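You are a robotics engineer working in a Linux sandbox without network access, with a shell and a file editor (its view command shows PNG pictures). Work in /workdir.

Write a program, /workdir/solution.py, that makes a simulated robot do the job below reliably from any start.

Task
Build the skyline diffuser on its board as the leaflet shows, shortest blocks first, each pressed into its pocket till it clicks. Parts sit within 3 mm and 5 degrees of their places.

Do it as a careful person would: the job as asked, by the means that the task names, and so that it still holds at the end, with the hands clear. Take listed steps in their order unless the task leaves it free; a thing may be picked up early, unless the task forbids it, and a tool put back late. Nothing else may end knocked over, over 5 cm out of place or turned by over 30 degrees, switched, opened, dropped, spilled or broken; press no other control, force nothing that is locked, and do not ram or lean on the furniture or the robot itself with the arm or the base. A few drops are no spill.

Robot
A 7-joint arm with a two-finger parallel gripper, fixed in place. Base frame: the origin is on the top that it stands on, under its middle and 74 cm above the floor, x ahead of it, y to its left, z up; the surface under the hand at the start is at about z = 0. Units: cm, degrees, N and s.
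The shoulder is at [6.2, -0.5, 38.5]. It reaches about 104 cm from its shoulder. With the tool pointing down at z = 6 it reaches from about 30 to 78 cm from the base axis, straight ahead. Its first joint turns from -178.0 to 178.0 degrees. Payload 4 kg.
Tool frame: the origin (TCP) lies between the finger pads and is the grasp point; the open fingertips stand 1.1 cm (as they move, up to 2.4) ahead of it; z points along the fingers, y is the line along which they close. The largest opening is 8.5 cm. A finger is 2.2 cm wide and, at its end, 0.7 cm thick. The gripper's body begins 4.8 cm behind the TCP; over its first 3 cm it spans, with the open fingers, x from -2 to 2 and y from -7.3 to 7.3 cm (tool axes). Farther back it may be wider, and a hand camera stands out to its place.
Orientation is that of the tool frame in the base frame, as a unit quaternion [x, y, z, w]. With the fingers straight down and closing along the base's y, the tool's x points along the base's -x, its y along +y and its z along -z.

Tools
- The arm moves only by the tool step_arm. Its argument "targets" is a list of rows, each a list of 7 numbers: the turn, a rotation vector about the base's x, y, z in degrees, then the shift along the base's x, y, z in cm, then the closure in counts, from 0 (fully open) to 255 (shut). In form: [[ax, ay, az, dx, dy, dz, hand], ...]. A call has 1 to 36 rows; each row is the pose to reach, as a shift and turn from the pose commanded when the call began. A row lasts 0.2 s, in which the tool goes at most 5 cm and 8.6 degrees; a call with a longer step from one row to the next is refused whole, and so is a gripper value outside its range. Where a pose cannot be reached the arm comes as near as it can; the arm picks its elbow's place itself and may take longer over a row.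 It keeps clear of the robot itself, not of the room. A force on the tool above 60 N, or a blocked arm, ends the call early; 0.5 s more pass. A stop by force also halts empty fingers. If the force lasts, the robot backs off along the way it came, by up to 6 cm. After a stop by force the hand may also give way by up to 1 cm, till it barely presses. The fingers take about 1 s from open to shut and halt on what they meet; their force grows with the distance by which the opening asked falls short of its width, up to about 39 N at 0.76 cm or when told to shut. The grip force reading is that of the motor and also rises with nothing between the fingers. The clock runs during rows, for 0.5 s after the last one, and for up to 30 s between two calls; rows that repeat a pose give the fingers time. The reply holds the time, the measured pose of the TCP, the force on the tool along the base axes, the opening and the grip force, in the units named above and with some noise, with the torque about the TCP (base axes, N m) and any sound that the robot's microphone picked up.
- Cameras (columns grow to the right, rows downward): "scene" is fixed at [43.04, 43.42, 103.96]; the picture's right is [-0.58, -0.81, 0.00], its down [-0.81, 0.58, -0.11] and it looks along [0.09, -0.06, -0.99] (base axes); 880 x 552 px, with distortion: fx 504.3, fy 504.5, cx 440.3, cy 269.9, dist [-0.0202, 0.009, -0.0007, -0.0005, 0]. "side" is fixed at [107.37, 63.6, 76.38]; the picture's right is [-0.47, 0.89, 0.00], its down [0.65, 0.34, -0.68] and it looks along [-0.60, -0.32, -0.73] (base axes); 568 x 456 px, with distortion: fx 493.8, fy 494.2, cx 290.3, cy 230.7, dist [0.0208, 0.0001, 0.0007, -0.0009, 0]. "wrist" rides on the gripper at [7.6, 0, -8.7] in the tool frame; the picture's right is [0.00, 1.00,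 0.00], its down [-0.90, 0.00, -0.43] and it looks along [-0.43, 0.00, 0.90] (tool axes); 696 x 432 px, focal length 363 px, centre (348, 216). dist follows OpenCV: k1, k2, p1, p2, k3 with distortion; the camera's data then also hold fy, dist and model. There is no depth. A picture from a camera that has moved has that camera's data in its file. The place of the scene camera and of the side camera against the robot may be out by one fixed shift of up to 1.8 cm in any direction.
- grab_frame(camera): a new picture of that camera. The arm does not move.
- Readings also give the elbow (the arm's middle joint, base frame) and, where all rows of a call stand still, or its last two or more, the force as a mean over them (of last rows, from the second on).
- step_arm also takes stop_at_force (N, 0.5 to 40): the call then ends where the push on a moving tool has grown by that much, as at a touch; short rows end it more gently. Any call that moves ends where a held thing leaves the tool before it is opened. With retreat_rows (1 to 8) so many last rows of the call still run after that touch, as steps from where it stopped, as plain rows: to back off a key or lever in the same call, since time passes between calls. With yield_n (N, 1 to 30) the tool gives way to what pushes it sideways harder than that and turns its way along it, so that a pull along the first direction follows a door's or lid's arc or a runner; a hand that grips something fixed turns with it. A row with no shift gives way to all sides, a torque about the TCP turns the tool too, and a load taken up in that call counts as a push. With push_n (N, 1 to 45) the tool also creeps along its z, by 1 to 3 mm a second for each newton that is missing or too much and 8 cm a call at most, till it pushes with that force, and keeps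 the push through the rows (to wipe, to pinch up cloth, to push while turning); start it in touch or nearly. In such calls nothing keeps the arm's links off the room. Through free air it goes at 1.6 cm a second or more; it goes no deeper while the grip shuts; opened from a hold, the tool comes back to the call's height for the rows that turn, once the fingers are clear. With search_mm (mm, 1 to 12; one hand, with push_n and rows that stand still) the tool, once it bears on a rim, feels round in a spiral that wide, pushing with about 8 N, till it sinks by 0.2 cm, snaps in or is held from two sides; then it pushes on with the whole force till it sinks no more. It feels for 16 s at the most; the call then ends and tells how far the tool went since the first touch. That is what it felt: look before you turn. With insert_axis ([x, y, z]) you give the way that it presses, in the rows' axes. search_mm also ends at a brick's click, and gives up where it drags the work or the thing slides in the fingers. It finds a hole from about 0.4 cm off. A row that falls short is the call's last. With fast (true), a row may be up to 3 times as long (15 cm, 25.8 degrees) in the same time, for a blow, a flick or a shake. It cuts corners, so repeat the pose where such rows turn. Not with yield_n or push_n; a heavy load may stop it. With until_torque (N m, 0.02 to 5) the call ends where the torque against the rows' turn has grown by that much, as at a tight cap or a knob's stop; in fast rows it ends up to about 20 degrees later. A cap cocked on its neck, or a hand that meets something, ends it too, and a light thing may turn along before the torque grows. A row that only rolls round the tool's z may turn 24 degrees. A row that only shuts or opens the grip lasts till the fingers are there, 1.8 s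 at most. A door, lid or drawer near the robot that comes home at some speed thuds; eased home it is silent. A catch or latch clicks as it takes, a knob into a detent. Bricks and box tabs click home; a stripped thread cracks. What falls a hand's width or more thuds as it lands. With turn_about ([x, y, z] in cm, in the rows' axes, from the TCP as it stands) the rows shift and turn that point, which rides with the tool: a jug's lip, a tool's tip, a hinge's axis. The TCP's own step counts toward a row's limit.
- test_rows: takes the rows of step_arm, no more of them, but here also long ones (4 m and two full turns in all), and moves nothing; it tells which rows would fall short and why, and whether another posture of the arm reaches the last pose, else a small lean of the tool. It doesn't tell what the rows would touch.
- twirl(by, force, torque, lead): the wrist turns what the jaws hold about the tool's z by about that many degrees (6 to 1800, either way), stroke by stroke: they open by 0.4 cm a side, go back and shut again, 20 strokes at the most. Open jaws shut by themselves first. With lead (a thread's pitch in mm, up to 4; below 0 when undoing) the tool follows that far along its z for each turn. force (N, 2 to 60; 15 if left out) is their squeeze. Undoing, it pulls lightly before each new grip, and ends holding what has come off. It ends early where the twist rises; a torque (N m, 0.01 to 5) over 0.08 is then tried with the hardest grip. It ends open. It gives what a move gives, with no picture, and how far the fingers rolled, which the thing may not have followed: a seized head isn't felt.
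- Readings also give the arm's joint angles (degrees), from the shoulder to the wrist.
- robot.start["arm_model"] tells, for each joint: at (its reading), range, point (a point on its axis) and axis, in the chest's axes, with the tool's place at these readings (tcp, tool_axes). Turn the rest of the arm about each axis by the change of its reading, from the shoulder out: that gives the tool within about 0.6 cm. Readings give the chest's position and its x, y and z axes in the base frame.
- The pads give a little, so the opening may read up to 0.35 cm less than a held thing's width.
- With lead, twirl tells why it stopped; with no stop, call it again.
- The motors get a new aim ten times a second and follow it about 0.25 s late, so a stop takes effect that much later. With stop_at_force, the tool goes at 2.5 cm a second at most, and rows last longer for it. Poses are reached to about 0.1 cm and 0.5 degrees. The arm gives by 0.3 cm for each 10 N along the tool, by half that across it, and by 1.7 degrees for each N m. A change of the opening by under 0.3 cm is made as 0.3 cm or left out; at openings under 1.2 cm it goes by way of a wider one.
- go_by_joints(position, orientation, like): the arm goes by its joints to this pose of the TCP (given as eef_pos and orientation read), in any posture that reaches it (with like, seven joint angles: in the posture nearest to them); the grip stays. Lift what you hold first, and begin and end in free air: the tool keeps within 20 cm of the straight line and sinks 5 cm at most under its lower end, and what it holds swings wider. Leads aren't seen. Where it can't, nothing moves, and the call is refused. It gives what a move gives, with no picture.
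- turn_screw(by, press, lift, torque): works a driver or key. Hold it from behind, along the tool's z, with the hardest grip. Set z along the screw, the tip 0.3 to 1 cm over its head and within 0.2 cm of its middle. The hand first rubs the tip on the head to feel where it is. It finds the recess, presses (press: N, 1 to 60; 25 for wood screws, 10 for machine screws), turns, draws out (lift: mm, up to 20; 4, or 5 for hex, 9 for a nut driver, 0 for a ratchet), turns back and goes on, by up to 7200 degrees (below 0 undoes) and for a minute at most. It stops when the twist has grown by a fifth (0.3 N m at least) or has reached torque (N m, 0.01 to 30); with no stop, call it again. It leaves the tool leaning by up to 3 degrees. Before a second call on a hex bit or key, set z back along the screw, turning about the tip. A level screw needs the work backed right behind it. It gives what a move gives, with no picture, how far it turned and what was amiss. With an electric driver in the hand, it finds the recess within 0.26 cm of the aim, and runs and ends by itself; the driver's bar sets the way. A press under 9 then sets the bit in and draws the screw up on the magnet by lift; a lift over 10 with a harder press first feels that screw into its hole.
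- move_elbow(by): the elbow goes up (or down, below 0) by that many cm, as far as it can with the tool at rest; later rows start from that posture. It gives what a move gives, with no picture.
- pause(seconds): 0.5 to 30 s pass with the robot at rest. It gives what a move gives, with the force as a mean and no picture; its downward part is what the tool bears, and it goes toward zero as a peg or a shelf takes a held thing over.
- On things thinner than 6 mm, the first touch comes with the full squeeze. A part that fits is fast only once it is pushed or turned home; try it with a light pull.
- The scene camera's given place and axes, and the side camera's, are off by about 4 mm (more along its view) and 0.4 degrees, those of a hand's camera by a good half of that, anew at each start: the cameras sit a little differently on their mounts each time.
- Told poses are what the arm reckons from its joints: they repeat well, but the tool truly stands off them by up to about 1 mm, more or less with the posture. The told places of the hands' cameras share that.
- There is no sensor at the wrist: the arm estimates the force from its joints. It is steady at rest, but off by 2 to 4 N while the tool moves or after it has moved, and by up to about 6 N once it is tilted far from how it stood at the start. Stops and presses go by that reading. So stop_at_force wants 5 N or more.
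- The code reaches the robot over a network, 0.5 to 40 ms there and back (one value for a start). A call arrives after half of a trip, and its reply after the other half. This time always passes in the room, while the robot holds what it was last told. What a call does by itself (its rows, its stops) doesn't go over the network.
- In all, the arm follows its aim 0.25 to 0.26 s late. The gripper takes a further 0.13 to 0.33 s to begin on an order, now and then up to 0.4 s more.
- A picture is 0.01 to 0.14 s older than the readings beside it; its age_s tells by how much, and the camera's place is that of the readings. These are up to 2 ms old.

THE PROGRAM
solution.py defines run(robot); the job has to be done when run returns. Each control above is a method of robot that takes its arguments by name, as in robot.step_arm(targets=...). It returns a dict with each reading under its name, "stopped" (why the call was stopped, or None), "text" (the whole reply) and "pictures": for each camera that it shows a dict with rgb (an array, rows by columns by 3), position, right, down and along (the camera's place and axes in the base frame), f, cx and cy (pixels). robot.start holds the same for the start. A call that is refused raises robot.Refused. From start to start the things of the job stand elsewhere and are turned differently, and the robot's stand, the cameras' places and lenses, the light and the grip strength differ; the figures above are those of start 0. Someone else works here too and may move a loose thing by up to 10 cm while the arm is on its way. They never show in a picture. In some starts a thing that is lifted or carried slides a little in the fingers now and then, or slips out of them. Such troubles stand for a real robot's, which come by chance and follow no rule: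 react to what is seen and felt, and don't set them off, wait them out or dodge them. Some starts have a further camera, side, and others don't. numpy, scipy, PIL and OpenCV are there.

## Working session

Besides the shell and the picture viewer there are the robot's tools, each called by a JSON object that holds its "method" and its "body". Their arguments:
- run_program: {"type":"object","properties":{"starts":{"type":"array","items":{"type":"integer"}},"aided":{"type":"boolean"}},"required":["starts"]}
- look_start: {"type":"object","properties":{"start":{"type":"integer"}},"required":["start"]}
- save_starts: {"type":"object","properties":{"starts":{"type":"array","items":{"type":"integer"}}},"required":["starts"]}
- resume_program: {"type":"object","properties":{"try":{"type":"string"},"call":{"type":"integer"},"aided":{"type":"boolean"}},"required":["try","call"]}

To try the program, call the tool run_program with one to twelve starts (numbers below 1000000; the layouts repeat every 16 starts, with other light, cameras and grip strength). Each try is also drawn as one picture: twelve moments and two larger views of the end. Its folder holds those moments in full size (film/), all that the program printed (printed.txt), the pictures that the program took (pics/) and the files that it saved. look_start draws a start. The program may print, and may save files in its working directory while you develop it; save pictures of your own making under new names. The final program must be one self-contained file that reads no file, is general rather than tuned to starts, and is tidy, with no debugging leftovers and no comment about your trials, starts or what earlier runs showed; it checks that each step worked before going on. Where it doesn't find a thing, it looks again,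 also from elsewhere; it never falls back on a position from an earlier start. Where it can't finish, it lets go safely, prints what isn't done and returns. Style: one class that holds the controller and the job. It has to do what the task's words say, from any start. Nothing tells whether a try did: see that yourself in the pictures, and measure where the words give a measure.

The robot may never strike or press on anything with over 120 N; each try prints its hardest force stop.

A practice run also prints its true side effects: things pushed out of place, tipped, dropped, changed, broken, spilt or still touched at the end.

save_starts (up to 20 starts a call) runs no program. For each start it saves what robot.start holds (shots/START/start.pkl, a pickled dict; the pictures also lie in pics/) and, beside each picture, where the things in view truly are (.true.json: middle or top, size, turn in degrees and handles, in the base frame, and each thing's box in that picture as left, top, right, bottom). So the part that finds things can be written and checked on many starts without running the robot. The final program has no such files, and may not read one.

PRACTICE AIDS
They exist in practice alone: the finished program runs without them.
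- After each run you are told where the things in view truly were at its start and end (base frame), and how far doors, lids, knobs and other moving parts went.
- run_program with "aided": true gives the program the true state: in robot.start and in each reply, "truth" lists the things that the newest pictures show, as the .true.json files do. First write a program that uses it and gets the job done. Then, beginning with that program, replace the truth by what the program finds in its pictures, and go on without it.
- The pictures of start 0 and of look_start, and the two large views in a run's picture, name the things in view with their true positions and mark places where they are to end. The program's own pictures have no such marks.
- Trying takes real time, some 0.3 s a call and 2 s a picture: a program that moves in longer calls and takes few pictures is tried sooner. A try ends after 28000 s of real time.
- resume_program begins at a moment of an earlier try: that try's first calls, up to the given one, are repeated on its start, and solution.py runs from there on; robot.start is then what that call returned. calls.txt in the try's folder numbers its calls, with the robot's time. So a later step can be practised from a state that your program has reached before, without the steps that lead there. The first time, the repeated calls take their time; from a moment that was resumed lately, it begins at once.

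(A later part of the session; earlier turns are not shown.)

```bash
cd /workdir; cat src/3_*.py
```

```text
    # ---------------------------------------------------------------- pictures

    @staticmethod
    def camera_pose(picture):
        pose = shift(*picture["position"])
        axes = np.array([picture["right"], picture["down"], picture["along"]]).T
        pose[:3, :3] = Rotation.from_matrix(axes).as_matrix()
        return pose

    def make_view(self, picture, on_hand):
        matrix = np.array([[picture["f"], 0, picture["cx"] - 0.5],
                           [0, picture.get("fy", picture["f"]), picture["cy"] - 0.5], [0, 0, 1]])
        image = np.array(picture["rgb"], np.float32)
        if "dist" in picture:
            image = cv2.undistort(image, matrix, np.array(picture["dist"], float))
        return Record(image=cv2.GaussianBlur(image, (0, 0), 0.6), focal=np.diag(matrix)[:2], centre=matrix[:2, 2],
                      told=self.camera_pose(picture), on_hand=on_hand, paints=None,
                      hand=[(self.tool @ pose, half) for pose, half in self.finger_boxes(self.reading["finger_gap"])])

    def look(self, camera="wrist"):
        return self.make_view(self.robot.grab_frame(camera=camera)["pictures"][camera], camera == "wrist")

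    def eye(self, view):
        return view.told @ self.mount if view.on_hand else view.told

    @staticmethod
    def project(view, seen):
        """Pixels of points given in the camera's frame."""
        return seen[..., :2] / np.maximum(seen[..., 2:], 0.3) * view.focal + view.centre

    def cover(self, view, boxes):
        """The pixels that these boxes take up."""
        mask = np.zeros(view.image.shape[:2], np.uint8)
        for solid in boxes:
            seen = carry(inv(self.eye(view)), corners(solid))
            if seen[:, 2].max() > 1:
                cv2.fillConvexPoly(mask, cv2.convexHull(np.round(self.project(view, seen)).astype(np.int32)), 1)
        return mask > 0

    def paints(self, view):
        """For each paint, from 0 to 1, how much each pixel looks like it. The board's wood is the yardstick."""
        if view.paints is None:
            raw = cv2.GaussianBlur(view.image, (0, 0), 0.8) + 2
            view.paints = {"label": ramp(np.log(raw[..., 2] / raw[..., 0]) + 0.35, 0.5),
                           "light": np.log(raw[..., 1])}
            if self.wood is not None and view.on_hand:
                r, g, b = np.log(raw / self.wood).transpose(2, 0, 1)
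                warm, cool, light = r - g, b - g, np.maximum(r, g)
                plain = ramp(0.33 - np.abs(warm), 0.12)
                found = {"yellow": ramp(-0.36 - cool, 0.2) * ramp(0.03 - warm - 0.2 * cool, 0.08),
                         "teal": ramp(-0.38 - warm, 0.2) * ramp(0.1 - warm * 0.5 - cool, 0.1),
                         "red": ramp(warm + 0.25 * cool - 0.36, 0.16),
                         "black": plain * ramp(b - r - 0.67 * light - 0.6, 0.25) * ramp(-0.2 - light, 0.3),
                         "paper": plain * ramp(cool - 0.1, 0.1) * ramp(light + 0.9, 0.3)}
                found["wood"] = np.clip(1 - sum(found.values()) - view.paints["label"], 0, 1)
                view.paints.update(found)
        return view.paints

    def votes(self, view, paint, known=()):
        """An image that is above 0 where the paint shows, below 0 where it doesn't, 0 where nothing can be told."""
        paints = self.paints(view)
        if paint == "light":
            vote = np.clip(8 * (paints[paint] - cv2.GaussianBlur(paints[paint], (0, 0), 5)), -1, 1)
        elif paint in HEIGHT:
            others = sum(paints[colour] for colour in HEIGHT if colour != paint)
            vote = 2 * paints[paint] - 1 + 0.9 * np.minimum(others, 1 - paints[paint])
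        else:
            vote = 2 * paints[paint] - 1
        vote[self.cover(view, grown(view.hand if view.on_hand else [], 0.1) + list(known))] = 0
        return vote.astype(np.float32)

    # ---------------------------------------------------------------- finding things by their paint

    def evidence(self, views, votes, patches, poses):
        """For each pose, the summed votes of the patches, and the most that they could have come to."""
        total, most = np.zeros((2, len(poses)))
        for paint in {part.paint for part in patches}:
            points, normals, weights = (np.concatenate([getattr(part, name) for part in patches if part.paint == paint])
                                        for name in ("points", "normals", "weights"))
            for view, vote in zip(views, votes):
                for first in range(0, len(poses), 2000):
                    some = slice(first, first + 2000)
                    relative = inv(self.eye(view)) @ poses[some]
                    seen = carry(relative, points)
                    eyes = inv(relative)[:, :3, 3]
                    facing = np.maximum(eyes @ normals.T - (points * normals).sum(1), 0) / norm(eyes, axis=1)[:, None]
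                    shown = sample(vote[paint], self.project(view, seen)) * facing
                    total[some] += shown @ weights
                    most[some] += np.abs(shown) @ np.abs(weights)
        return total, most

    def polish(self, views, votes, patches, pose, pivot, spread, rounds=7):
        """Improves a pose by ever smaller random trials about a pivot of its own."""
        for size in np.geomspace(1, 0.15, rounds):
            changes = self.random.normal(size=(40 * np.count_nonzero(spread), 6)) * spread * size
            changes[0] = 0
            middle = shift(*carry(pose, [pivot])[0])
            trials = middle @ twist(changes) @ inv(middle) @ pose
            total, most = self.evidence(views, votes, patches, trials)
            pose = trials[np.argmax(total)]
        return Record(pose=pose, total=total.max(), share=total.max() / max(most[np.argmax(total)], 1e-6))

    @staticmethod
    def block_patches(colour, pose=np.eye(4)):
        across, top = np.linspace(-1.55, 1.55, 5), HEIGHT[colour]
        levels = np.linspace(FOOT + 0.35, top - 0.35, int(top * 0.7) + 1)
        faces = [(np.eye(4), grid(across, across, [top]), 4 * HALF ** 2, (0, 0, 1)),
                 (np.eye(4), grid(across * 0.7, across * 0.7, [0]), -2 * FOOT_HALF ** 2, (0, 0, -1))]
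        faces += [(turn("z", 90 * side), grid([HALF], across, levels), 2 * HALF * (top - FOOT), (1, 0, 0))
                  for side in range(4)]
        return [patch(colour, carry(pose @ side, points), area, (pose @ side)[:3, :3] @ normal)
                for side, points, area, normal in faces]

    def spot_board(self, views):
        """The board's rough pose, from its label, a cool strip amid wood, and from its ribs and blocks."""
        middle, top = np.mean(LABEL_Y), [BOARD_TOP]
        along, across = np.linspace(-6.6, 6.6, 15), np.array([-1.0, 1.0])
        label = [patch("label", grid(along, middle + 0.5 * across, top), 2.0),
                 patch("label", grid(along, middle + 1.3 * across, top), -2.0),
                 patch("label", grid(7.7 * across, middle + 0.4 * across, top), -0.6)]
        patches = list(label)
        filled = {block.cell: block.colour for block in self.in_state("set", "seated")}
        ring = np.array([(1, 0, 0), (-1, 0, 0), (0, 1, 0), (0, -1, 0)])
        for cell, (x, y) in POCKETS.items():
            if cell in filled:
                top_face = self.block_patches(filled[cell], shift(x, y, POCKET_FLOOR))[0]
                patches.append(patch(filled[cell], top_face.points[::3], 0.2))
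            else:
                patches += [patch("light", (x, y, BOARD_TOP) + size * ring, weight)
                            for size, weight in ((2.0, 0.15), (1.35, -0.15))]
        votes = [{paint: self.votes(view, paint) for paint in {part.paint for part in patches}} for view in views]
        spots = grid(np.arange(-40, 100, 0.7), np.arange(-100, 100, 0.7), top)
        spots = spots[np.abs(norm(spots - self.shoulder, axis=1) - 62) < 28]
        around = 1.3 * np.r_[ring, grid(0.7 * across, 0.7 * across, [0])]
        thin = [patch("label", 0.3 * ring, 1.0), patch("label", around, -1.0)]
        order = np.argsort(-self.evidence(views, votes, thin, shift(*spots.T))[0])[:700]
        strips = (shift(*spots[order, :2].T, 0)[:, None] @ turn("z", np.arange(0, 180, 5))).reshape(-1, 4, 4)
        scores, trials = self.evidence(views, votes, label, strips @ shift(0, -middle, 0))[0], []
        for _ in range(3):
            strip = strips[np.argmax(scores)]
            scores[norm(strips[:, :3, 3] - strip[:3, 3], axis=1) < 6] = -np.inf
            trials += [self.polish(views, votes, patches, strip @ turn("z", flip) @ shift(0, -middle, 0),
                                   (0, middle, 0), np.array([0.6, 0.6, 0, 0, 0, 3])) for flip in (0, 180)]
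        return max(trials, key=lambda trial: trial.total)

    def spot_sheet(self, views):
        """The leaflet, if it shows: its margin is paper, while its map and the table beside it are not."""
        face = turn("x", SHEET_LEAN)
        along, up = np.linspace(-SHEET_HALF + 0.5, SHEET_HALF - 0.5, 30), np.linspace(1, 13, 8)
        beside = np.linspace(0, 6, 5)
        patches = [patch("paper", carry(face, grid(along, [0.3, 0.9], [0])), 3.0),
                   patch("paper", carry(face, grid(along[[0, -1]], up, [0])), 2.0),
                   patch("paper", carry(face, grid([-19.5, -9.5, 4.0, 6.2, 19.0], up, [0])), 2.0),
                   patch("paper", carry(face @ shift(*MAP_MIDDLE, 0), grid(beside - 3, beside - 3, [0])), -4.0),
                   patch("paper", grid(along, [-0.4, -1.5], [0]), -3.0),
                   patch("paper", carry(face, grid([-SHEET_HALF - 0.6, SHEET_HALF + 0.6], beside, [0])), -2.0)]
        votes = [{"paper": self.votes(view, "paper")} for view in views]
        around = grid(np.arange(0, 360, 4), np.arange(-24, 25, 3), np.arange(10, 40, 1.5))
        poses = self.board.pose @ turn("z", around[:, 0]) @ shift(around[:, 1], around[:, 2], 0)
        if self.sheet:
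            offsets = np.arange(-12, 12.1, 1.5)
            poses = self.sheet.pose @ twist(grid(offsets, offsets, [0], [0], [0], np.arange(-28, 29, 4)))
        total, most = self.evidence(views, votes, patches, poses)
        found = self.polish(views, votes, patches, poses[np.argmax(total - 0.5 * most)], (0, 0, 0),
                            np.array([1.5, 1.5, 0, 0, 0, 3]), 9)
        return found if found.share > 0.85 and found.total > 5 else None

    def read_map(self, views):
        """The colour of each pocket on the leaflet's map from above; empty if it can't be read."""
        slots = [colour for colour in HEIGHT for _ in range(COUNT[colour])]
        marks = np.array([grid([x - 1, x + 1], [y - 1, y + 1], [0]) for x, y in POCKETS.values()]) * MAP_SCALE
        best, colours = 0, {}
        for x, y in MAP_MIDDLE + grid(np.linspace(-1.2, 1.2, 7), np.linspace(-0.8, 0.8, 5)):
            points = carry(self.sheet.pose @ turn("x", SHEET_LEAN) @ shift(x, y, 0), marks)
            shown, looks = np.zeros((len(POCKETS), len(slots))), np.zeros((len(POCKETS), 1))
            for view in views:
                pixels = self.project(view, carry(inv(self.eye(view)), points))
                free = self.in_sight(view, points.reshape(-1, 3), self.solids()).reshape(points.shape[:2])
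                shown += np.array([(sample(self.paints(view)[colour], pixels) * free).sum(1) for colour in slots]).T
                looks += free.sum(1, keepdims=True)
            shown /= np.maximum(looks, 1)
            cells, picks = linear_sum_assignment(-shown)
            if shown[cells, picks].sum() > best and np.sum(shown[cells, picks] < 0.5) <= 1:
                best, colours = shown[cells, picks].sum(), {cell: slots[pick] for cell, pick in zip(POCKETS, picks)}
        return colours

    def resting_poses(self, colour):
        """Ways for a block to rest with its body's middle over the origin, in groups: upright, upside down, lying."""
        top = HEIGHT[colour]
        lying = shift(-(top + FOOT) / 2, 0, HALF) @ turn("y", 90)
        square = turn("z", np.arange(0, 90, 15))
        return [square, square @ shift(0, 0, top) @ turn("y", 180), turn("z", np.arange(0, 360, 15)) @ lying]

    def unexplained(self, colour, views, *ignored):
        """The votes for a colour, but for those that the blocks of the model account for."""
        known = [self.block_boxes(colour, block.pose)[0] for block in self.blocks if block.colour == colour]
        return [{colour: self.votes(view, colour, grown(known, 0.1) + list(ignored))} for view in views]

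    def painted_spots(self, colour, views, votes, levels):
        """Free spots round the board that show a paint in most views, the likeliest first, and their odds."""
        spots = grid(np.arange(-50, 51), np.arange(-40, 41), levels)
        odds = 1 - 0.7 * ramp(np.max(np.abs(spots[:, :2]) - (36, 30), axis=1), 10)
        spots = carry(self.board.pose, spots)
        total, most = self.evidence(views, votes, [patch(colour, np.zeros((1, 3)), 1.0)], shift(*spots.T))
        good = np.nonzero(total > np.maximum(0.45 * most, 0.4))[0]
        good = good[distance_to(spots[good], self.room_boxes(for_hand=False) + self.solids()).min(1) > 1]
        good = good[np.argsort(-(total * odds)[good])[:500]]
        return spots[good], odds[good]

    def find_blocks(self, colour, views):
        """Adds the blocks of a colour that rest on the table and that the model lacks."""
        top, patches, groups = HEIGHT[colour], self.block_patches(colour), self.resting_poses(colour)
        pivot, spread = (0, 0, (top + FOOT) / 2), np.array([0.5, 0.5, 0, 0, 0, 7])
        votes = self.unexplained(colour, views)
        wide = [{colour: cv2.dilate(vote[colour], np.ones((7, 7)))} for vote in votes]
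        spots, odds = self.painted_spots(colour, views, wide, [HALF])
        poses = (shift(*spots.T[:2], 0)[:, None] @ np.concatenate(groups)).reshape(-1, 4, 4)
        kinds = np.concatenate([np.full(len(group), kind) for kind, group in enumerate(groups)])
        kinds, odds = np.tile(kinds, len(spots)), np.repeat(odds, len(kinds))
        scores = self.evidence(views, votes, patches, poses)[0]
        middles = carry(poses, [pivot])[:, 0]
        for _ in range(self.missing(colour) + 10):
            if not self.missing(colour) or not len(poses) or np.max(scores * odds) < 3:
                return
            near = norm(middles[:, :2] - middles[np.argmax(scores * odds), :2], axis=1) < 2 + top / 3
            ranks = scores * odds * near
            picks = [np.argmax(ranks * (kinds == kind)) for kind in set(kinds[ranks > 3])]
            trials = [self.polish(views, votes, patches, poses[pick], pivot, spread) for pick in picks]
            block = self.confirm(colour, trials, views, ON_TABLE)
            if block:
                self.blocks.append(block)
                votes = self.unexplained(colour, views)
                stale = (scores > 3) & (norm(middles - block.pose[:3, 3], axis=1) < 25)
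                scores[stale] = self.evidence(views, votes, patches, poses[stale])[0]
            else:
                for pick in picks:
                    odds[(kinds == kinds[pick]) & (norm(middles - middles[pick], axis=1) < 3)] = 0

    def find_in_pockets(self, colour, views):
        """Adds the blocks of a colour that stand or lean in pockets which the model has as empty."""
        leans = twist(grid([0], [0], [0.1, 0.9], [-8, 0, 8], [-8, 0, 8], [0]))
        votes, patches = self.unexplained(colour, views), self.block_patches(colour)
        for cell in sorted(set(POCKETS) - {block.cell for block in self.in_state("set", "seated")}):
            poses = self.seat(cell) @ leans
            total, most = self.evidence(views, votes, patches, poses)
            trials = [Record(pose=poses[i], total=total[i], share=total[i] / most[i])
                      for i in [4, 13, *np.argsort(-total)[:3]] if total[i] > 10]
            block = self.missing(colour) and self.confirm(colour, trials, views, ANY_WAY)
            if block and norm((block.pose - self.seat(cell))[:2, 3]) < 0.7:
                self.blocks.append(block)
                votes = self.unexplained(colour, views)

    def spot_stray(self, colour, views, ruled_out, around=None):
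        """The middle of the likeliest heap of a paint that no block accounts for, or None."""
        votes = [{colour: cv2.GaussianBlur(cv2.dilate(vote[colour], np.ones((13, 13))), (0, 0), 8)}
                 for vote in self.unexplained(colour, views, self.sheet_box())]
        spots = self.painted_spots(colour, views, votes, np.arange(2, 18))[0]
        for spot in ruled_out:
            spots = spots[norm(spots - spot, axis=1) > 6]
        if around is not None:
            spots = spots[norm(spots - around, axis=1) < 9]
        if len(spots):
            heap = spots[norm(spots - spots[0], axis=1) < 1 + HEIGHT[colour] * 0.7]
            return heap[:int(2 * HEIGHT[colour])].mean(0)

    def find_stray(self, colour, views, spot):
        """The block whose middle is near a spot, in whatever way it has come to rest there; or None."""
        pivot, patches = (0, 0, (HEIGHT[colour] + FOOT) / 2), self.block_patches(colour)
        votes = self.unexplained(colour, views)
        heights = np.linspace(-0.99, 0.99, 120)
        turns = (turn("z", 137.5 * np.arange(120)) @ turn("y", np.degrees(np.arccos(heights))))[:, None]
        turns = (turns @ turn("z", np.arange(0, 90, 18))).reshape(-1, 4, 4) @ shift(0, 0, -pivot[2])
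        middles = np.tile(spot, (len(turns), 1))
        for stride in (1.2, 0.7, 0.4):
            tried = middles[:, None] + stride * np.r_[np.zeros((1, 3)), np.eye(3), -np.eye(3), grid(*[(-0.7, 0.7)] * 3)]
            poses = shift(*np.moveaxis(tried, 2, 0)) @ turns[:, None]
            scores = self.evidence(views, votes, patches, poses.reshape(-1, 4, 4))[0].reshape(len(turns), -1)
            middles = tried[np.arange(len(turns)), np.argmax(scores, axis=1)]
        poses = shift(*middles.T) @ turns
        poses = poses[np.argsort(-scores.max(1) * ramp(1 + self.room_for(colour, poses), 2))[:12]]
        spread = np.array([0.3, 0.3, 0.3, 6, 6, 6])
        return self.confirm(colour, [self.polish(views, votes, patches, pose, pivot, spread, 4) for pose in poses],
                            views, ANY_WAY)

    def room_for(self, colour, poses):
        """For each pose of a block, how far its core keeps from all else. Its corners may dip into pockets."""
        core = grown(self.block_boxes(colour, np.eye(4))[:1], -0.5)
        return clearance(poses, core, self.room_boxes(for_hand=False) + self.kit_boxes(board_top=POCKET_FLOOR))

    def confirm(self, colour, trials, views, slack):
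        """Of trial poses, the block whose edges show best and that has room, if any. Either end may be the foot."""
        best, found = 0, None
        for trial in trials:
            if trial.share < 0.45 or trial.total < 0.5 * max(other.total for other in trials):
                continue
            flipped = trial.pose @ shift(0, 0, HEIGHT[colour] + FOOT) @ turn("x", 180)
            for pose in (trial.pose,) if slack is ON_TABLE and abs(flipped[2, 2]) > 0.5 else (trial.pose, flipped):
                block = Record(colour=colour, pose=pose, state="loose", slack=slack, moves=0,
                               cell=None, lean=np.zeros(2), was_home=False)
                fit = self.fit_block(block, views, slack)
                block.pose = fit.pose
                score = fit.contrast * (1.1 if fit.pose[2, 2] > 0.9 else 1)
                if fit.support > 0.6 and fit.seen > 25 and score > best and self.room_for(colour, fit.pose[None]) > 0:
                    best, found = score, block
        return found

    def missing(self, colour):
        return COUNT[colour] - sum(block.colour == colour for block in self.blocks)

    # ---------------------------------------------------------------- fitting things by their edges

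    def solids(self, *without):
        """The boxes that can hide an edge."""
        return ([self.board_box(POCKET_LIP - 0.1), box(np.eye(4), PLATE_X, PLATE_Y, PLATE_Z)]
                + self.boxes_of(["loose"], without, 0.15) + self.boxes_of(["held", "set", "seated"], without, -0.03))

    def in_sight(self, view, points, solids):
        eye = self.eye(view)
        seen = carry(inv(eye), points)
        pixels = self.project(view, seen)
        free = (seen[:, 2] > 2) & (pixels > 4).all(1) & (pixels < np.array(view.image.shape[1::-1]) - 5).all(1)
        free[free] = ~hidden(eye[:3, 3], points[free], solids + view.hand)
        return free

    def match_edges(self, view, edges, pose, solids, reach):
        """Looks across each visible edge point, as far as reach, for the edge in the picture."""
        counts = [len(edge.points) for edge in edges]
        along, middle, faces, paint = (np.repeat([getattr(edge, name) for edge in edges], counts, axis=0)
                                       for name in ("along", "middle", "faces", "paint"))
        points, part = np.concatenate([edge.points for edge in edges]), np.repeat(1 / np.array(counts), counts)
        relative = inv(self.eye(view)) @ pose
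        sight = inv(relative)[:3, 3] - points
        widths = view.focal[0] * np.einsum("nfi,ni->nf", faces, sight / np.sum(sight ** 2, axis=1, keepdims=True))
        crease = widths.min(1) > 1
        keep = np.where(crease, widths.min(1), widths.max(1)) > 2.5
        keep[keep] = self.in_sight(view, carry(pose, points[keep]), solids)
        within = self.project(view, carry(relative, points + 0.1 * (middle - points)))[None]
        for colour in set(HEIGHT) & set(self.paints(view)):
            keep &= (sample(self.paints(view)[colour], within)[0] < 0.6) | ~np.isin(paint, list(set(HEIGHT) - {colour}))
        if not keep.any():
            return None
        points, crease, paint = points[keep], crease[keep], paint[keep]
        seen = carry(relative, points)
        pixels = self.project(view, seen)
        tangent = self.project(view, carry(relative, points + 0.05 * along[keep])) - pixels
        tangent /= np.maximum(norm(tangent, axis=1, keepdims=True), 1e-9)
        normal = tangent[:, ::-1] * (1, -1)
        inward = self.project(view, carry(relative, points + 0.05 * (middle[keep] - points))) - pixels
        normal[(normal * inward).sum(1) > 0] *= -1
        scale = view.focal[0] / seen[:, 2]
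        stride = np.maximum(reach * scale, 3.5) / 10
        line = pixels[:, None] + (stride[:, None] * np.arange(-11, 12))[..., None] * normal[:, None]
        out, side = (np.maximum(stride, 1)[:, None] * normal)[:, None], 1.2 * tangent[:, None]
        inner, outer = (sum(sample(view.image, line + sign * out + k * side) for k in (-1, 0, 1)) / 3
                        for sign in (-1, 1))
        step = np.where((paint == "pocket")[:, None], np.maximum((outer - inner).sum(2), 0) / np.sqrt(3),
                        norm(outer - inner, axis=2))
        score = step / (norm(inner + outer, axis=2).mean(1, keepdims=True) / 2 + 25)
        for name in set(paint) & set(self.paints(view)):
            rows = paint == name
            inside, outside = (sample(self.paints(view)[name], line[rows] + sign * 2.5 * out[rows]) for sign in (-1, 1))
            beyond = 1.0 if name == "wood" else np.where(crease[rows, None], 0.1 + 0.9 * outside, 1 - 0.5 * outside)
            score[rows] *= (0.1 + 0.9 * inside) * beyond
        score[:, 1:-1] *= (step[:, 1:-1] >= step[:, :-2]) & (step[:, 1:-1] >= step[:, 2:])
        best = 1 + np.argmax(score[:, 1:-1] * np.exp(-(np.arange(-10, 11) / 11) ** 2), axis=1)
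        every = np.arange(len(points))
        before, peak, after = (step[every, best + k] for k in (-1, 0, 1))
        fraction = np.clip(0.5 * (after - before) / np.maximum(2 * peak - before - after, 1e-6), -0.5, 0.5)
        target = pixels + (stride * (best - 11 + fraction))[:, None] * normal
        return Record(view=view, points=points, target=target, normal=normal, scale=scale, score=score[every, best],
                      weight=ramp(score[every, best] - 0.06, 0.08), part=part[keep] * np.where(paint == "wood", 0.1, 1))

    def fit(self, edges, pose, frame, slack, views, solids, reaches, calibrate=False):
        """Moves a pose, about a frame and within its slack, till the edges lie on those in the pictures.

        solids(pose) gives what may hide them. With calibrate, the camera's mount is fitted too. The result
        tells how many edge points were seen, the share of them that support the pose, and their contrast.
        """
        start, mount, change = pose, self.mount, np.zeros(12)
        prior = np.diag(1 / np.r_[slack, ON_MOUNT if calibrate else np.full(6, 1e-5)] ** 2)
        result = Record(pose=pose, support=0.0, seen=0, contrast=0.0)
        for reach in reaches:
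            matches = [match for view in views if (match := self.match_edges(view, edges, pose, solids(pose), reach))]
            if not matches:
                break
            weight, scale, score, part = (np.concatenate([getattr(match, name) for match in matches])
                                          for name in ("weight", "scale", "score", "part"))
            for softness in (0.6, 0.4, 0.3, 0.25):
                errors, slopes = map(np.concatenate, zip(*(self.edge_errors(match, pose, frame) for match in matches)))
                trust = weight / (1 + (errors / np.maximum(softness * reach * scale, 0.8)) ** 2) ** 2
                normal = slopes.T @ (slopes * trust[:, None]) + prior
                change += np.linalg.solve(normal, slopes.T @ (errors * trust) - prior @ change)
                pose = frame @ twist(change[:6]) @ inv(frame) @ start
                if calibrate:
                    self.mount = mount @ twist(change[6:])
            close = np.abs(errors) < np.maximum(0.12 * scale, 1.3)
            result = Record(pose=pose, support=np.average(close * weight, weights=part), seen=len(errors),
                            contrast=np.sum(close * np.minimum(score, 0.2) - 0.06))
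        return result

    def edge_errors(self, match, pose, frame):
        """How far each edge point is from its match, in pixels, and how pose and mount change that."""
        eye = self.eye(match.view)
        seen = carry(inv(eye) @ pose, match.points)
        errors = ((match.target - self.project(match.view, seen)) * match.normal).sum(1)
        pull = np.c_[match.normal, -(match.normal * seen[:, :2]).sum(1) / seen[:, 2]]
        pull *= match.view.focal[0] / seen[:, 2:]
        to_frame = inv(frame) @ eye
        framed = pull @ to_frame[:3, :3].T
        return errors, np.c_[framed, np.radians(np.cross(carry(to_frame, seen), framed)),
                             -pull, -np.radians(np.cross(seen, pull))]

    def fit_block(self, block, views, slack, reaches=(0.8, 0.4, 0.2), frame=None):
        body, foot = self.block_boxes(block.colour, np.eye(4))
        others = self.solids(block)
        return self.fit(edges_of(body, block.colour) + edges_of(foot, "wood"), block.pose,
                        shift(*(block.pose @ body[0])[:3, 3]) if frame is None else frame, slack, views,
                        lambda pose: others + grown(self.block_boxes(block.colour, pose), -0.03), reaches)

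    def fit_board(self, views, slack=ON_TABLE, reaches=(0.8, 0.4, 0.2), calibrate=False):
        """Fits the rim, the label, the empty pockets and the blocks that are seated."""
        top, frame = (BOARD_TOP, BOARD_TOP), np.eye(4)
        edges = edges_of(box(frame, (-BOARD_X, BOARD_X), (-BOARD_Y, BOARD_Y), top), "wood", 0.6)
        edges += edges_of(box(frame, LABEL_X, LABEL_Y, top), "label")
        filled = {block.cell: block.colour for block in self.in_state("set", "seated")}
        for cell, (x, y) in POCKETS.items():
            if cell in filled:
                edges += edges_of(self.block_boxes(filled[cell], shift(x, y, POCKET_FLOOR))[0], filled[cell], 0.5)
            else:
                span = (-POCKET_HALF, POCKET_HALF)
                edges += edges_of(box(shift(x, y, POCKET_LIP), span, span, (0, 0)), "pocket", 0.6)
        start = self.board.pose

        def solids(pose):
            self.set_board(pose)
            return self.solids()

        fit = self.fit(edges, start, start, slack, views, solids, reaches, calibrate)
        self.set_board(start)
        return fit
```

```bash
cd /workdir; cat src/4_*.py src/5_*.py
```

```text
    # ---------------------------------------------------------------- looking round

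    def look_at(self, target, distance=46.0, lean=20.0, spin=0.0):
        """A list with one wrist picture of a point, from near the lean and spin asked; empty if no pose is free."""
        options = grid(np.arange(-20, 56, 5), spin + np.array([0, -30, 30]), [0, 8])
        axes = (turn("z", self.bearing(np.asarray(target))) @ turn("y", -options[:, 0])
                @ turn("z", 180 + options[:, 1]) @ DOWN)
        aim = self.lens @ turn("x", 17 if self.held else 7) @ shift(0, 0, distance + options[:, 2])
        poses = shift(*(target - (axes @ aim)[:, :3, 3]).T) @ axes
        joints, fits = self.inverse(poses)
        fits &= self.agility(joints) > AGILITY
        fits &= clearance(poses, self.hand_boxes(FULL_GAP), self.obstacles(), 2.5) > 2
        fits &= poses[:, 2, 3] > (19 if self.sheet or distance < 35 else 31)
        costs = np.abs(options[:, 0] - lean) + np.abs(options[:, 1] - spin) + 2 * options[:, 2]
        if self.held:
            costs += 10 * np.maximum(RIM - self.inland(poses[:, :3, 3]), 0)
        for pick in [i for i in np.argsort(costs) if fits[i]][:3]:
            try:
                self.travel(poses[pick])
                view = self.look()
                view.hand += grown(self.load_boxes(self.tool), 1.0)
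                return [view]
            except self.troubles as reason:
                print(f"A view is out of reach: {reason}")
        return []

    def overview(self, places, **how):
        """Pictures of places on the table, given in the board's frame."""
        return [view for x, y in places for view in self.look_at(carry(self.board.pose, [(x, y, 0)])[0], **how)]

    def leave_start(self):
        """Lifts the hand and swings it toward the work before the wrist turns, since a wall may be near."""
        self.rise(max(40 - self.tool[2, 3], 2))
        swing = (self.bearing(self.board.pose[:3, 3]) - self.bearing(self.tool[:3, 3]) + 180) % 360 - 180
        swings = np.linspace(0, swing, 2 + int(abs(swing) / 60))[1:]
        self.follow(self.joints + np.outer(swings, np.eye(7)[0]))

    def find_board(self):
        """Finds the board, and on it calibrates the wrist camera's mount and colours. Returns the pictures."""
        scene = self.make_view(self.robot.start["pictures"]["scene"], False)
        self.board = Record(pose=self.spot_board([scene]).pose)
        self.leave_start()
        for spin in (0, 60, -60):
            views = self.overview([(21, -3), (-21, -3), (0, -3)], spin=spin)
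            spotted = self.spot_board(views)
            self.board.pose, self.mount = spotted.pose, np.eye(4)
            fit = self.fit_board(views, calibrate=True)
            if fit.support > 0.6:
                self.set_board(fit.pose)
                for side in (-120, 0, 120):
                    views += self.look_at(self.board.pose[:3, 3] + (0, 0, BOARD_TOP), 29, 0, side)
                fit = self.calibrate(views)
            if fit.support > 0.8 and len(views) >= 4:
                self.set_board(fit.pose)
                self.measure_wood(views)
                return views
            fixed = [self.look(name) for name in self.robot.start["pictures"] if name != "wrist"]
            self.board.pose = max((self.spot_board([view]) for view in fixed), key=lambda found: found.total).pose
        raise RuntimeError("the board was not found")

    def calibrate(self, views):
        """Fits board and camera mount together. As a shift of the one looks like a shift of the other till the
        wrist rolls, the fit starts from several such shifts, until all pictures agree."""
        pose, mount, trials = self.board.pose, self.mount, []
        for offset in sorted(0.45 * grid(range(-2, 3), range(-2, 3), [0]), key=norm)[:13]:
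            self.mount = mount @ shift(*offset)
            self.set_board(shift(*(self.eye(views[0])[:2, :3] @ offset), 0) @ pose)
            trials.append((self.fit_board(views, reaches=(0.8, 0.5, 0.3, 0.2, 0.15), calibrate=True), self.mount))
            if trials[-1][0].support > 0.95:
                break
        fit, self.mount = max(trials, key=lambda trial: trial[0].support)
        return fit

    def measure_wood(self, views):
        rim = carry(self.board.pose, grid([-8.7, 8.7], np.linspace(-9, 9, 12), [BOARD_TOP]))
        shades = [sample(view.image, self.project(view, carry(inv(self.eye(view)), rim))[None])[0][
                      self.in_sight(view, rim, [])] for view in views]
        self.wood = np.median(np.concatenate(shades), axis=0) + 2
        for view in views:
            view.paints = None

    def read_leaflet(self, views):
        for spin in (0, 60, -60, None):
            self.sheet = None
            self.sheet = self.spot_sheet(views)
            target = carry(self.board.pose, [(0, 16, 0)])[0]
            if self.sheet:
                self.colours = self.read_map(views)
                target = carry(self.sheet.pose @ turn("x", SHEET_LEAN), [(*MAP_MIDDLE, 0)])[0]
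            if self.colours:
                return
            if spin is not None:
                views += self.look_at(target, 40, spin=spin)
        raise RuntimeError("the leaflet could not be read")

    def inspect(self, colour, views, spot):
        """Looks at a spot from three sides, and adds the block of that colour if there is one."""
        close = [view for side in (-120, 0, 120) for view in self.look_at(spot, 33, 0, side)]
        views += close
        missing = self.missing(colour)
        self.find_blocks(colour, views)
        self.find_in_pockets(colour, views)
        if close and self.missing(colour) == missing:
            spot = self.spot_stray(colour, views, [], spot)
            block = spot is not None and self.find_stray(colour, close + views[:3], spot)
            self.blocks += [block] if block else []

    def take_stock(self, views):
        """Finds all loose blocks. While some are missing, the empty hand looks closer and from further places."""
        self.blocks, inspected = self.in_state("held", "set", "seated"), []
        for places, spin in (([], 0), ([(17, -14), (-17, -14)], 50), ([(17, 8), (-17, 8)], -50),
                             ([(36, -3), (-36, -3)], 0), ([(0, -22)], 0)):
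            views += self.overview(places, spin=spin + self.random.uniform(-20, 20))
            for colour in filter(self.missing, reversed(HEIGHT)):
                self.find_blocks(colour, views)
            for colour in filter(self.missing, reversed(HEIGHT)):
                self.find_in_pockets(colour, views)
            if self.held:
                break
            for colour in filter(self.missing, HEIGHT):
                spot = self.spot_stray(colour, views, [spot for paint, spot in inspected if paint == colour])
                if spot is not None and len(inspected) < 4:
                    inspected.append((colour, spot))
                    self.inspect(colour, views, spot)
            if not any(map(self.missing, HEIGHT)):
                break
        for block in self.in_state("loose"):
            self.table_points.append(block.pose[:2, 3])
            self.assign_pocket(block)

    def assign_pocket(self, block):
        """A block that was found with its foot in a pocket of its colour needs only pressing, unless that failed."""
        for cell in self.free_cells(block.colour):
            off = inv(self.seat(cell)) @ block.pose
            square = off[2, 2] > 0.97 and abs(off[0, 0] * off[1, 0]) < 0.14
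            if square and (np.abs(off[:3, 3]) < (0.5, 0.5, 1.0)).all() and self.jammed.count(cell) < 3:
                block.lean = carry(block.pose - self.seat(cell), [(0, 0, HEIGHT[block.colour])])[0, :2]
                block.state, block.cell, block.pose = "set", cell, self.seat(cell)

    def prepare(self):
        views = self.find_board()
        self.read_leaflet(views)
        self.take_stock(views)

    def survey(self):
        """Finds the board and the loose blocks anew, after something was not as the model had it."""
        views, self.doubtful = self.doubtful, []
        if not self.held:
            self.set_gap_in_air(FULL_GAP)
        for spin in (0, 70, -70):
            places = [(0, -8)] if spin else [(21, -3), (-21, -3), (0, -3)]
            views += self.overview(places, spin=spin + self.random.uniform(-15, 15))
            before = self.board.pose
            fits = [self.fit_board(views)]
            self.set_board(self.spot_board(views).pose)
            fits.append(self.fit_board(views))
            best = max(fits, key=lambda fit: fit.support * fit.seen)
            self.set_board(best.pose if best.support > 0.5 else before)
            if best.support > 0.5:
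                break
        else:
            raise RuntimeError("the board was not found again")
        self.sheet = self.spot_sheet(views) or self.sheet
        self.take_stock(views)

    # ---------------------------------------------------------------- planning

    def grips(self, colour):
        """Tool poses in a block's frame, which lean about the line on which the fingers close, and their costs."""
        top = HEIGHT[colour]
        deepest = top - FOOT - 0.3
        depths = np.unique(np.minimum([1.7, 2.1, 3.1, (3.1 + deepest) / 2, deepest], deepest))
        lean, depth = grid(np.arange(-180, 180, 7.5), depths).T
        overhang = 1.1 * np.abs(np.sin(np.radians(lean))) + np.maximum(np.cos(np.radians(lean)), 0)
        level = top - depth + overhang * (np.abs(lean) < 110)
        poses = shift(0, 0, level) @ turn("y", lean) @ DOWN @ shift(0, 0, 1 - self.fingertip(GRIP_GAP))
        free = clearance(poses, self.hand_boxes(NARROW_GAP), self.block_boxes(colour, np.eye(4))) > 0.3
        return poses[free], np.interp(depth, [1.7, 2.1, 3.1, 10], [1.0, 0.2, 0, 1.0])[free]

    def rate(self, tools, *without, gap=NARROW_GAP):
        """What it costs to have the hand at each of these poses; inf where it can't go down to them."""
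        flat, costs = tools.reshape(-1, 4, 4), np.full(tools.shape[:-2], np.inf)
        some = np.nonzero((flat[:, 2, 0] > -0.55) & (np.abs(flat[:, 2, 1]) < 0.6) & (flat[:, 2, 2] < 0.05))[0]
        joints, fits = self.inverse(flat[some])
        column = [joints]
        for lift in (4, 8, 13):
            joints, fits_above = self.inverse(shift(0, 0, lift) @ flat[some], column[-1])
            fits &= fits_above & (np.abs(joints - column[-1]).max(1) < 30)
            column.append(joints)
        fits[fits] = clearance(flat[some[fits]], self.hand_boxes(gap), self.obstacles(*without), 0.2) > 0.1
        poses, column = flat[some[fits]], np.array(column)[:, fits]
        room = clearance(poses, self.hand_boxes(WIDE_GAP), self.room_boxes() + self.loose_boxes(*without))
        margin = np.minimum(column - JOINT_LOW, JOINT_HIGH - column).min((0, 2))
        agility = np.min([self.agility(joints) for joints in column], axis=0)
        tilt = np.degrees(np.arccos(np.clip(-poses[:, 2, 2], -1, 1)))
        to_wall = distance_to(carry(poses, [(0, 0, -self.links[2])])[:, 0], self.wall_boxes()).min(1)
        costs.flat[some[fits]] = ((tilt / 40) ** 2 + 2 * np.maximum(-poses[:, 2, 0], 0) + 4 * np.abs(poses[:, 2, 1])
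                                  + 1.2 * (1 - room) + np.maximum(1 - margin / 12, 0)
                                  + np.sum((column[-1][:, [4, 6]] / (100, 280)) ** 2, axis=1)
                                  + np.interp(agility / AGILITY, [0.6, 1, 1.5], [10, 1, 0])
                                  + np.interp(to_wall, [8, 16], [6, 0]))
        for failed in self.failed_poses:
            costs += 2.0 * (np.abs(tools - failed) / (0.3, 0.3, 0.3, 2.0) < 1).all((-1, -2))
        return costs

    def table_poses(self, block):
        """Upright and lying poses for a block, at spots that are roomy and well away from the table's rim."""
        spots = carry(self.board.pose, grid(np.arange(-36, 37, 2), np.arange(-30, 31, 2), [HALF]))
        spots = spots[self.inland(spots) > 0.5]
        others = self.room_boxes() + self.loose_boxes(block) + [self.board_box()]
        room = distance_to(spots, others).min(1)
        scores = (np.minimum(room, 9) + 0.4 * np.minimum(self.inland(spots), RIM) - 50 * (room < 2 * HALF)
                  - 0.1 * np.abs(norm(spots[:, :2] - self.shoulder[:2], axis=1) - 52))
        chosen = []
        for _ in range(10):
            chosen.append(spots[np.argmax(scores)])
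            scores[norm(spots - chosen[-1], axis=1) < 6] = -np.inf
        ways = np.concatenate(self.resting_poses(block.colour))[::2]
        poses = (shift(*np.array(chosen).T[:2], 0)[:, None] @ ways).reshape(-1, 4, 4)
        return poses[clearance(poses, self.block_boxes(block.colour, np.eye(4)), others, 2.5) > 2]

    def free_cells(self, colour):
        filled = [block.cell for block in self.in_state("set", "seated")]
        return [cell for cell in self.colours if self.colours[cell] == colour and cell not in filled]

    def rate_seats(self, block, grips):
        """Costs of setting a block in, by free pocket, quarter turn and grip. A leaning hand is a last resort."""
        seats = np.array([self.seat(cell) for cell in self.free_cells(block.colour)])
        tools = seats[:, None, None] @ QUARTERS[:, None] @ grips
        off_board = norm((tools @ self.lens - self.board.pose)[..., :2, 3], axis=-1)
        leaning = np.interp(-tools[..., 2, 2], [0.45, 0.46, 0.9, 0.93], [np.inf, 4 * REGRIP, 4 * REGRIP, 0])
        return self.rate(tools, block) + 0.04 * off_board + leaning

    def rate_put_downs(self, block, grips):
        """Poses on the table, and by pose, quarter turn and grip the costs of going on from there with new grips."""
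        poses = self.table_poses(block)
        later, costs = self.grips(block.colour)
        visits = self.rate(poses[:, None, None] @ QUARTERS[:, None] @ later, block).min(1)
        to_go = self.rate_seats(block, later).min((0, 1))
        fees = REGRIP * (1 + ramp(RIM - self.inland(poses[:, :3, 3]), RIM))
        for _ in range(3):
            onward = fees + np.minimum(np.min(visits + costs + to_go, axis=1), DEAD_END)
            to_go = np.minimum(to_go, np.min(visits + onward[:, None], axis=0, initial=np.inf))
        if block.colour != self.colour_in_turn():
            onward += 8 * ramp(16 - self.distance_to_work(poses[:, :3, 3]), 12)
        return poses, self.rate(poses[:, None, None] @ QUARTERS[:, None] @ grips, block) + onward[:, None, None]

    def distance_to_work(self, points):
        work = [block for block in self.in_state("loose") if block.colour == self.colour_in_turn()]
        return np.min([norm(points - block.pose[:3, 3], axis=1) for block in work], axis=0, initial=100)

    def rate_picks(self, block, regrip, *without):
        """A block's grips, and what it costs to take it by each and get it into its pocket."""
        grips, costs = self.grips(block.colour)
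        picks = self.rate(block.pose @ QUARTERS[:, None] @ grips, block, *without) + costs
        some = np.isfinite(picks).any(0)
        grips, picks = grips[some], picks[:, some]
        onward = np.full(len(grips), np.inf)
        if block.colour == self.colour_in_turn():
            onward = self.rate_seats(block, grips).min((0, 1))
        if regrip and len(grips):
            onward = np.minimum(onward, self.rate_put_downs(block, grips)[1].min((0, 1), initial=np.inf))
        return (QUARTERS[:, None] @ grips).reshape(-1, 4, 4), (picks + onward).ravel()

    def choose_pick(self, blocks):
        """The cheapest of these blocks to take and its grip, or None."""
        best, choice = np.inf, None
        for regrip in (False, True):
            for block in blocks:
                grips, costs = self.rate_picks(block, regrip)
                if len(costs) and costs.min() + 0.5 * block.moves < best:
                    best, choice = costs.min() + 0.5 * block.moves, (block, grips[np.argmin(costs)])
            if best < REGRIP + 2:
                break
        return choice

    def blocks_in_way(self, block):
        """The fewest loose blocks that would have to go for the hand to grip this one, or else to drag it."""
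        others = [other for other in self.in_state("loose") if other is not block]
        grips, costs = self.rate_picks(block, True, *others)
        tools, costs = block.pose @ grips[np.isfinite(costs)], costs[np.isfinite(costs)]
        if not len(tools) or not others:
            body = self.block_boxes(block.colour, np.eye(4))
            return [other for other in others if not other.moves
                    and clearance(block.pose[None], body, self.block_boxes(other.colour, other.pose), 4) < 4]
        hits = np.array([clearance(tools, self.hand_boxes(WIDE_GAP), self.block_boxes(other.colour, other.pose)) < 0.5
                         for other in others])
        best = np.argmin(costs + np.array([4 + 4 * other.moves for other in others]) @ hits)
        return [other for other, hit in zip(others, hits[:, best]) if hit]

    def tips_of(self, tools):
        """For each pose of the tool, the lowest point of the shut fingertips."""
        lowest = np.clip(-10 * tools[..., 2, :2], (-1.1, -0.75), (1.1, 0.75))
        return (tools @ shift(*lowest.T, self.fingertip(0)))[..., :3, 3]

    def touching(self, points, tools):
        """The tool's poses, shifted till the shut fingertips rest on the points."""
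        return shift(*(points - self.tips_of(tools)).T) @ tools

    def top_of(self, block):
        """The point on a block's surface that lies above the middle of its body."""
        pose, half = self.block_boxes(block.colour, block.pose)[0]
        return pose[:3, 3] + (0, 0, np.min(half / np.maximum(np.abs(pose[2, :3]), 1e-6)))

    def rate_touches(self, block, offsets=(0,)):
        """Poses in which the shut fingertips rest on a block, so far off its middle, and their costs; the best
        come first. An upright hand is cheapest by far."""
        spin, lean, roll, offset = grid(range(0, 360, 15), [0, 5, 10, 20, 30, 40, 50], [0, 45, -45, 180], offsets).T
        points = self.top_of(block) + offset[:, None] * turn("z", spin)[:, :3, 0]
        touches = self.touching(points, turn("z", spin) @ turn("y", lean) @ turn("z", roll) @ DOWN)
        costs = self.rate(touches, block, gap=0) + 0.5 * lean + offset
        best = np.argsort(costs)[:300]
        return touches[best], costs[best]

    def choose_drag(self, block):
        """Where to press on a block that can't be gripped as it lies, and the shift that takes it to where it can.
        It slides rather than tips as long as the line of the push meets the table under it."""
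        touches, costs = self.rate_touches(block, (-1.0, 0, 1.3))
        angle, length = grid(np.radians(np.arange(0, 360, 30)), [3, 6, 10]).T
        ways = np.c_[length * np.cos(angle), length * np.sin(angle), 0 * angle]
        moves = shift(*ways.T)
        paths = shift(*np.linspace(0, ways, 6).T) @ block.pose
        others = self.room_boxes() + self.kit_boxes(block)[1:]
        room = clearance(paths.reshape(-1, 4, 4), self.block_boxes(block.colour, np.eye(4)), others, 5).reshape(-1, 6)
        grips = (QUARTERS[:, None] @ self.grips(block.colour)[0]).reshape(-1, 4, 4)
        picks = np.minimum(self.rate(moves[:, None] @ block.pose @ grips, block).min(1), DEAD_END)
        squeeze = np.maximum(np.minimum(room[:, 0], 0.3) - room.min(1), 0)
        ends = self.top_of(block) + ways
        outward = 0.2 * norm((ends - self.board.pose[:3, 3])[:, :2], axis=1) + 6 * np.maximum(-self.inland(ends), 0)
        picks += 100 * squeeze - room[:, -1] + 0.3 * length + outward + self.random.normal(size=len(ways))
        tips = self.tips_of(touches)
        pushes = tips + FRICTION * tips[:, 2:] * (ways / length[:, None])[:, None]
        tipping = distance_to(pushes, self.block_boxes(block.colour, block.pose)).min(-1)
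        costs = costs + self.rate(moves[:, None] @ touches, block, gap=0) + picks[:, None] + 40 * np.minimum(tipping, 1)
        if not np.isfinite(costs.min()):
            raise RuntimeError(f"the hand can't get at the {block.colour} block")
        way, touch = np.unravel_index(np.argmin(costs), costs.shape)
        return touches[touch], ways[way]

    def opening_for(self, tool, block):
        """How wide the fingers can open there."""
        narrow, wide = (clearance(tool[None], self.finger_boxes(gap), self.obstacles(block))[0]
                        for gap in (NARROW_GAP, WIDE_GAP))
        return WIDE_GAP if wide > min(narrow - 0.05, 0.3) else NARROW_GAP
```

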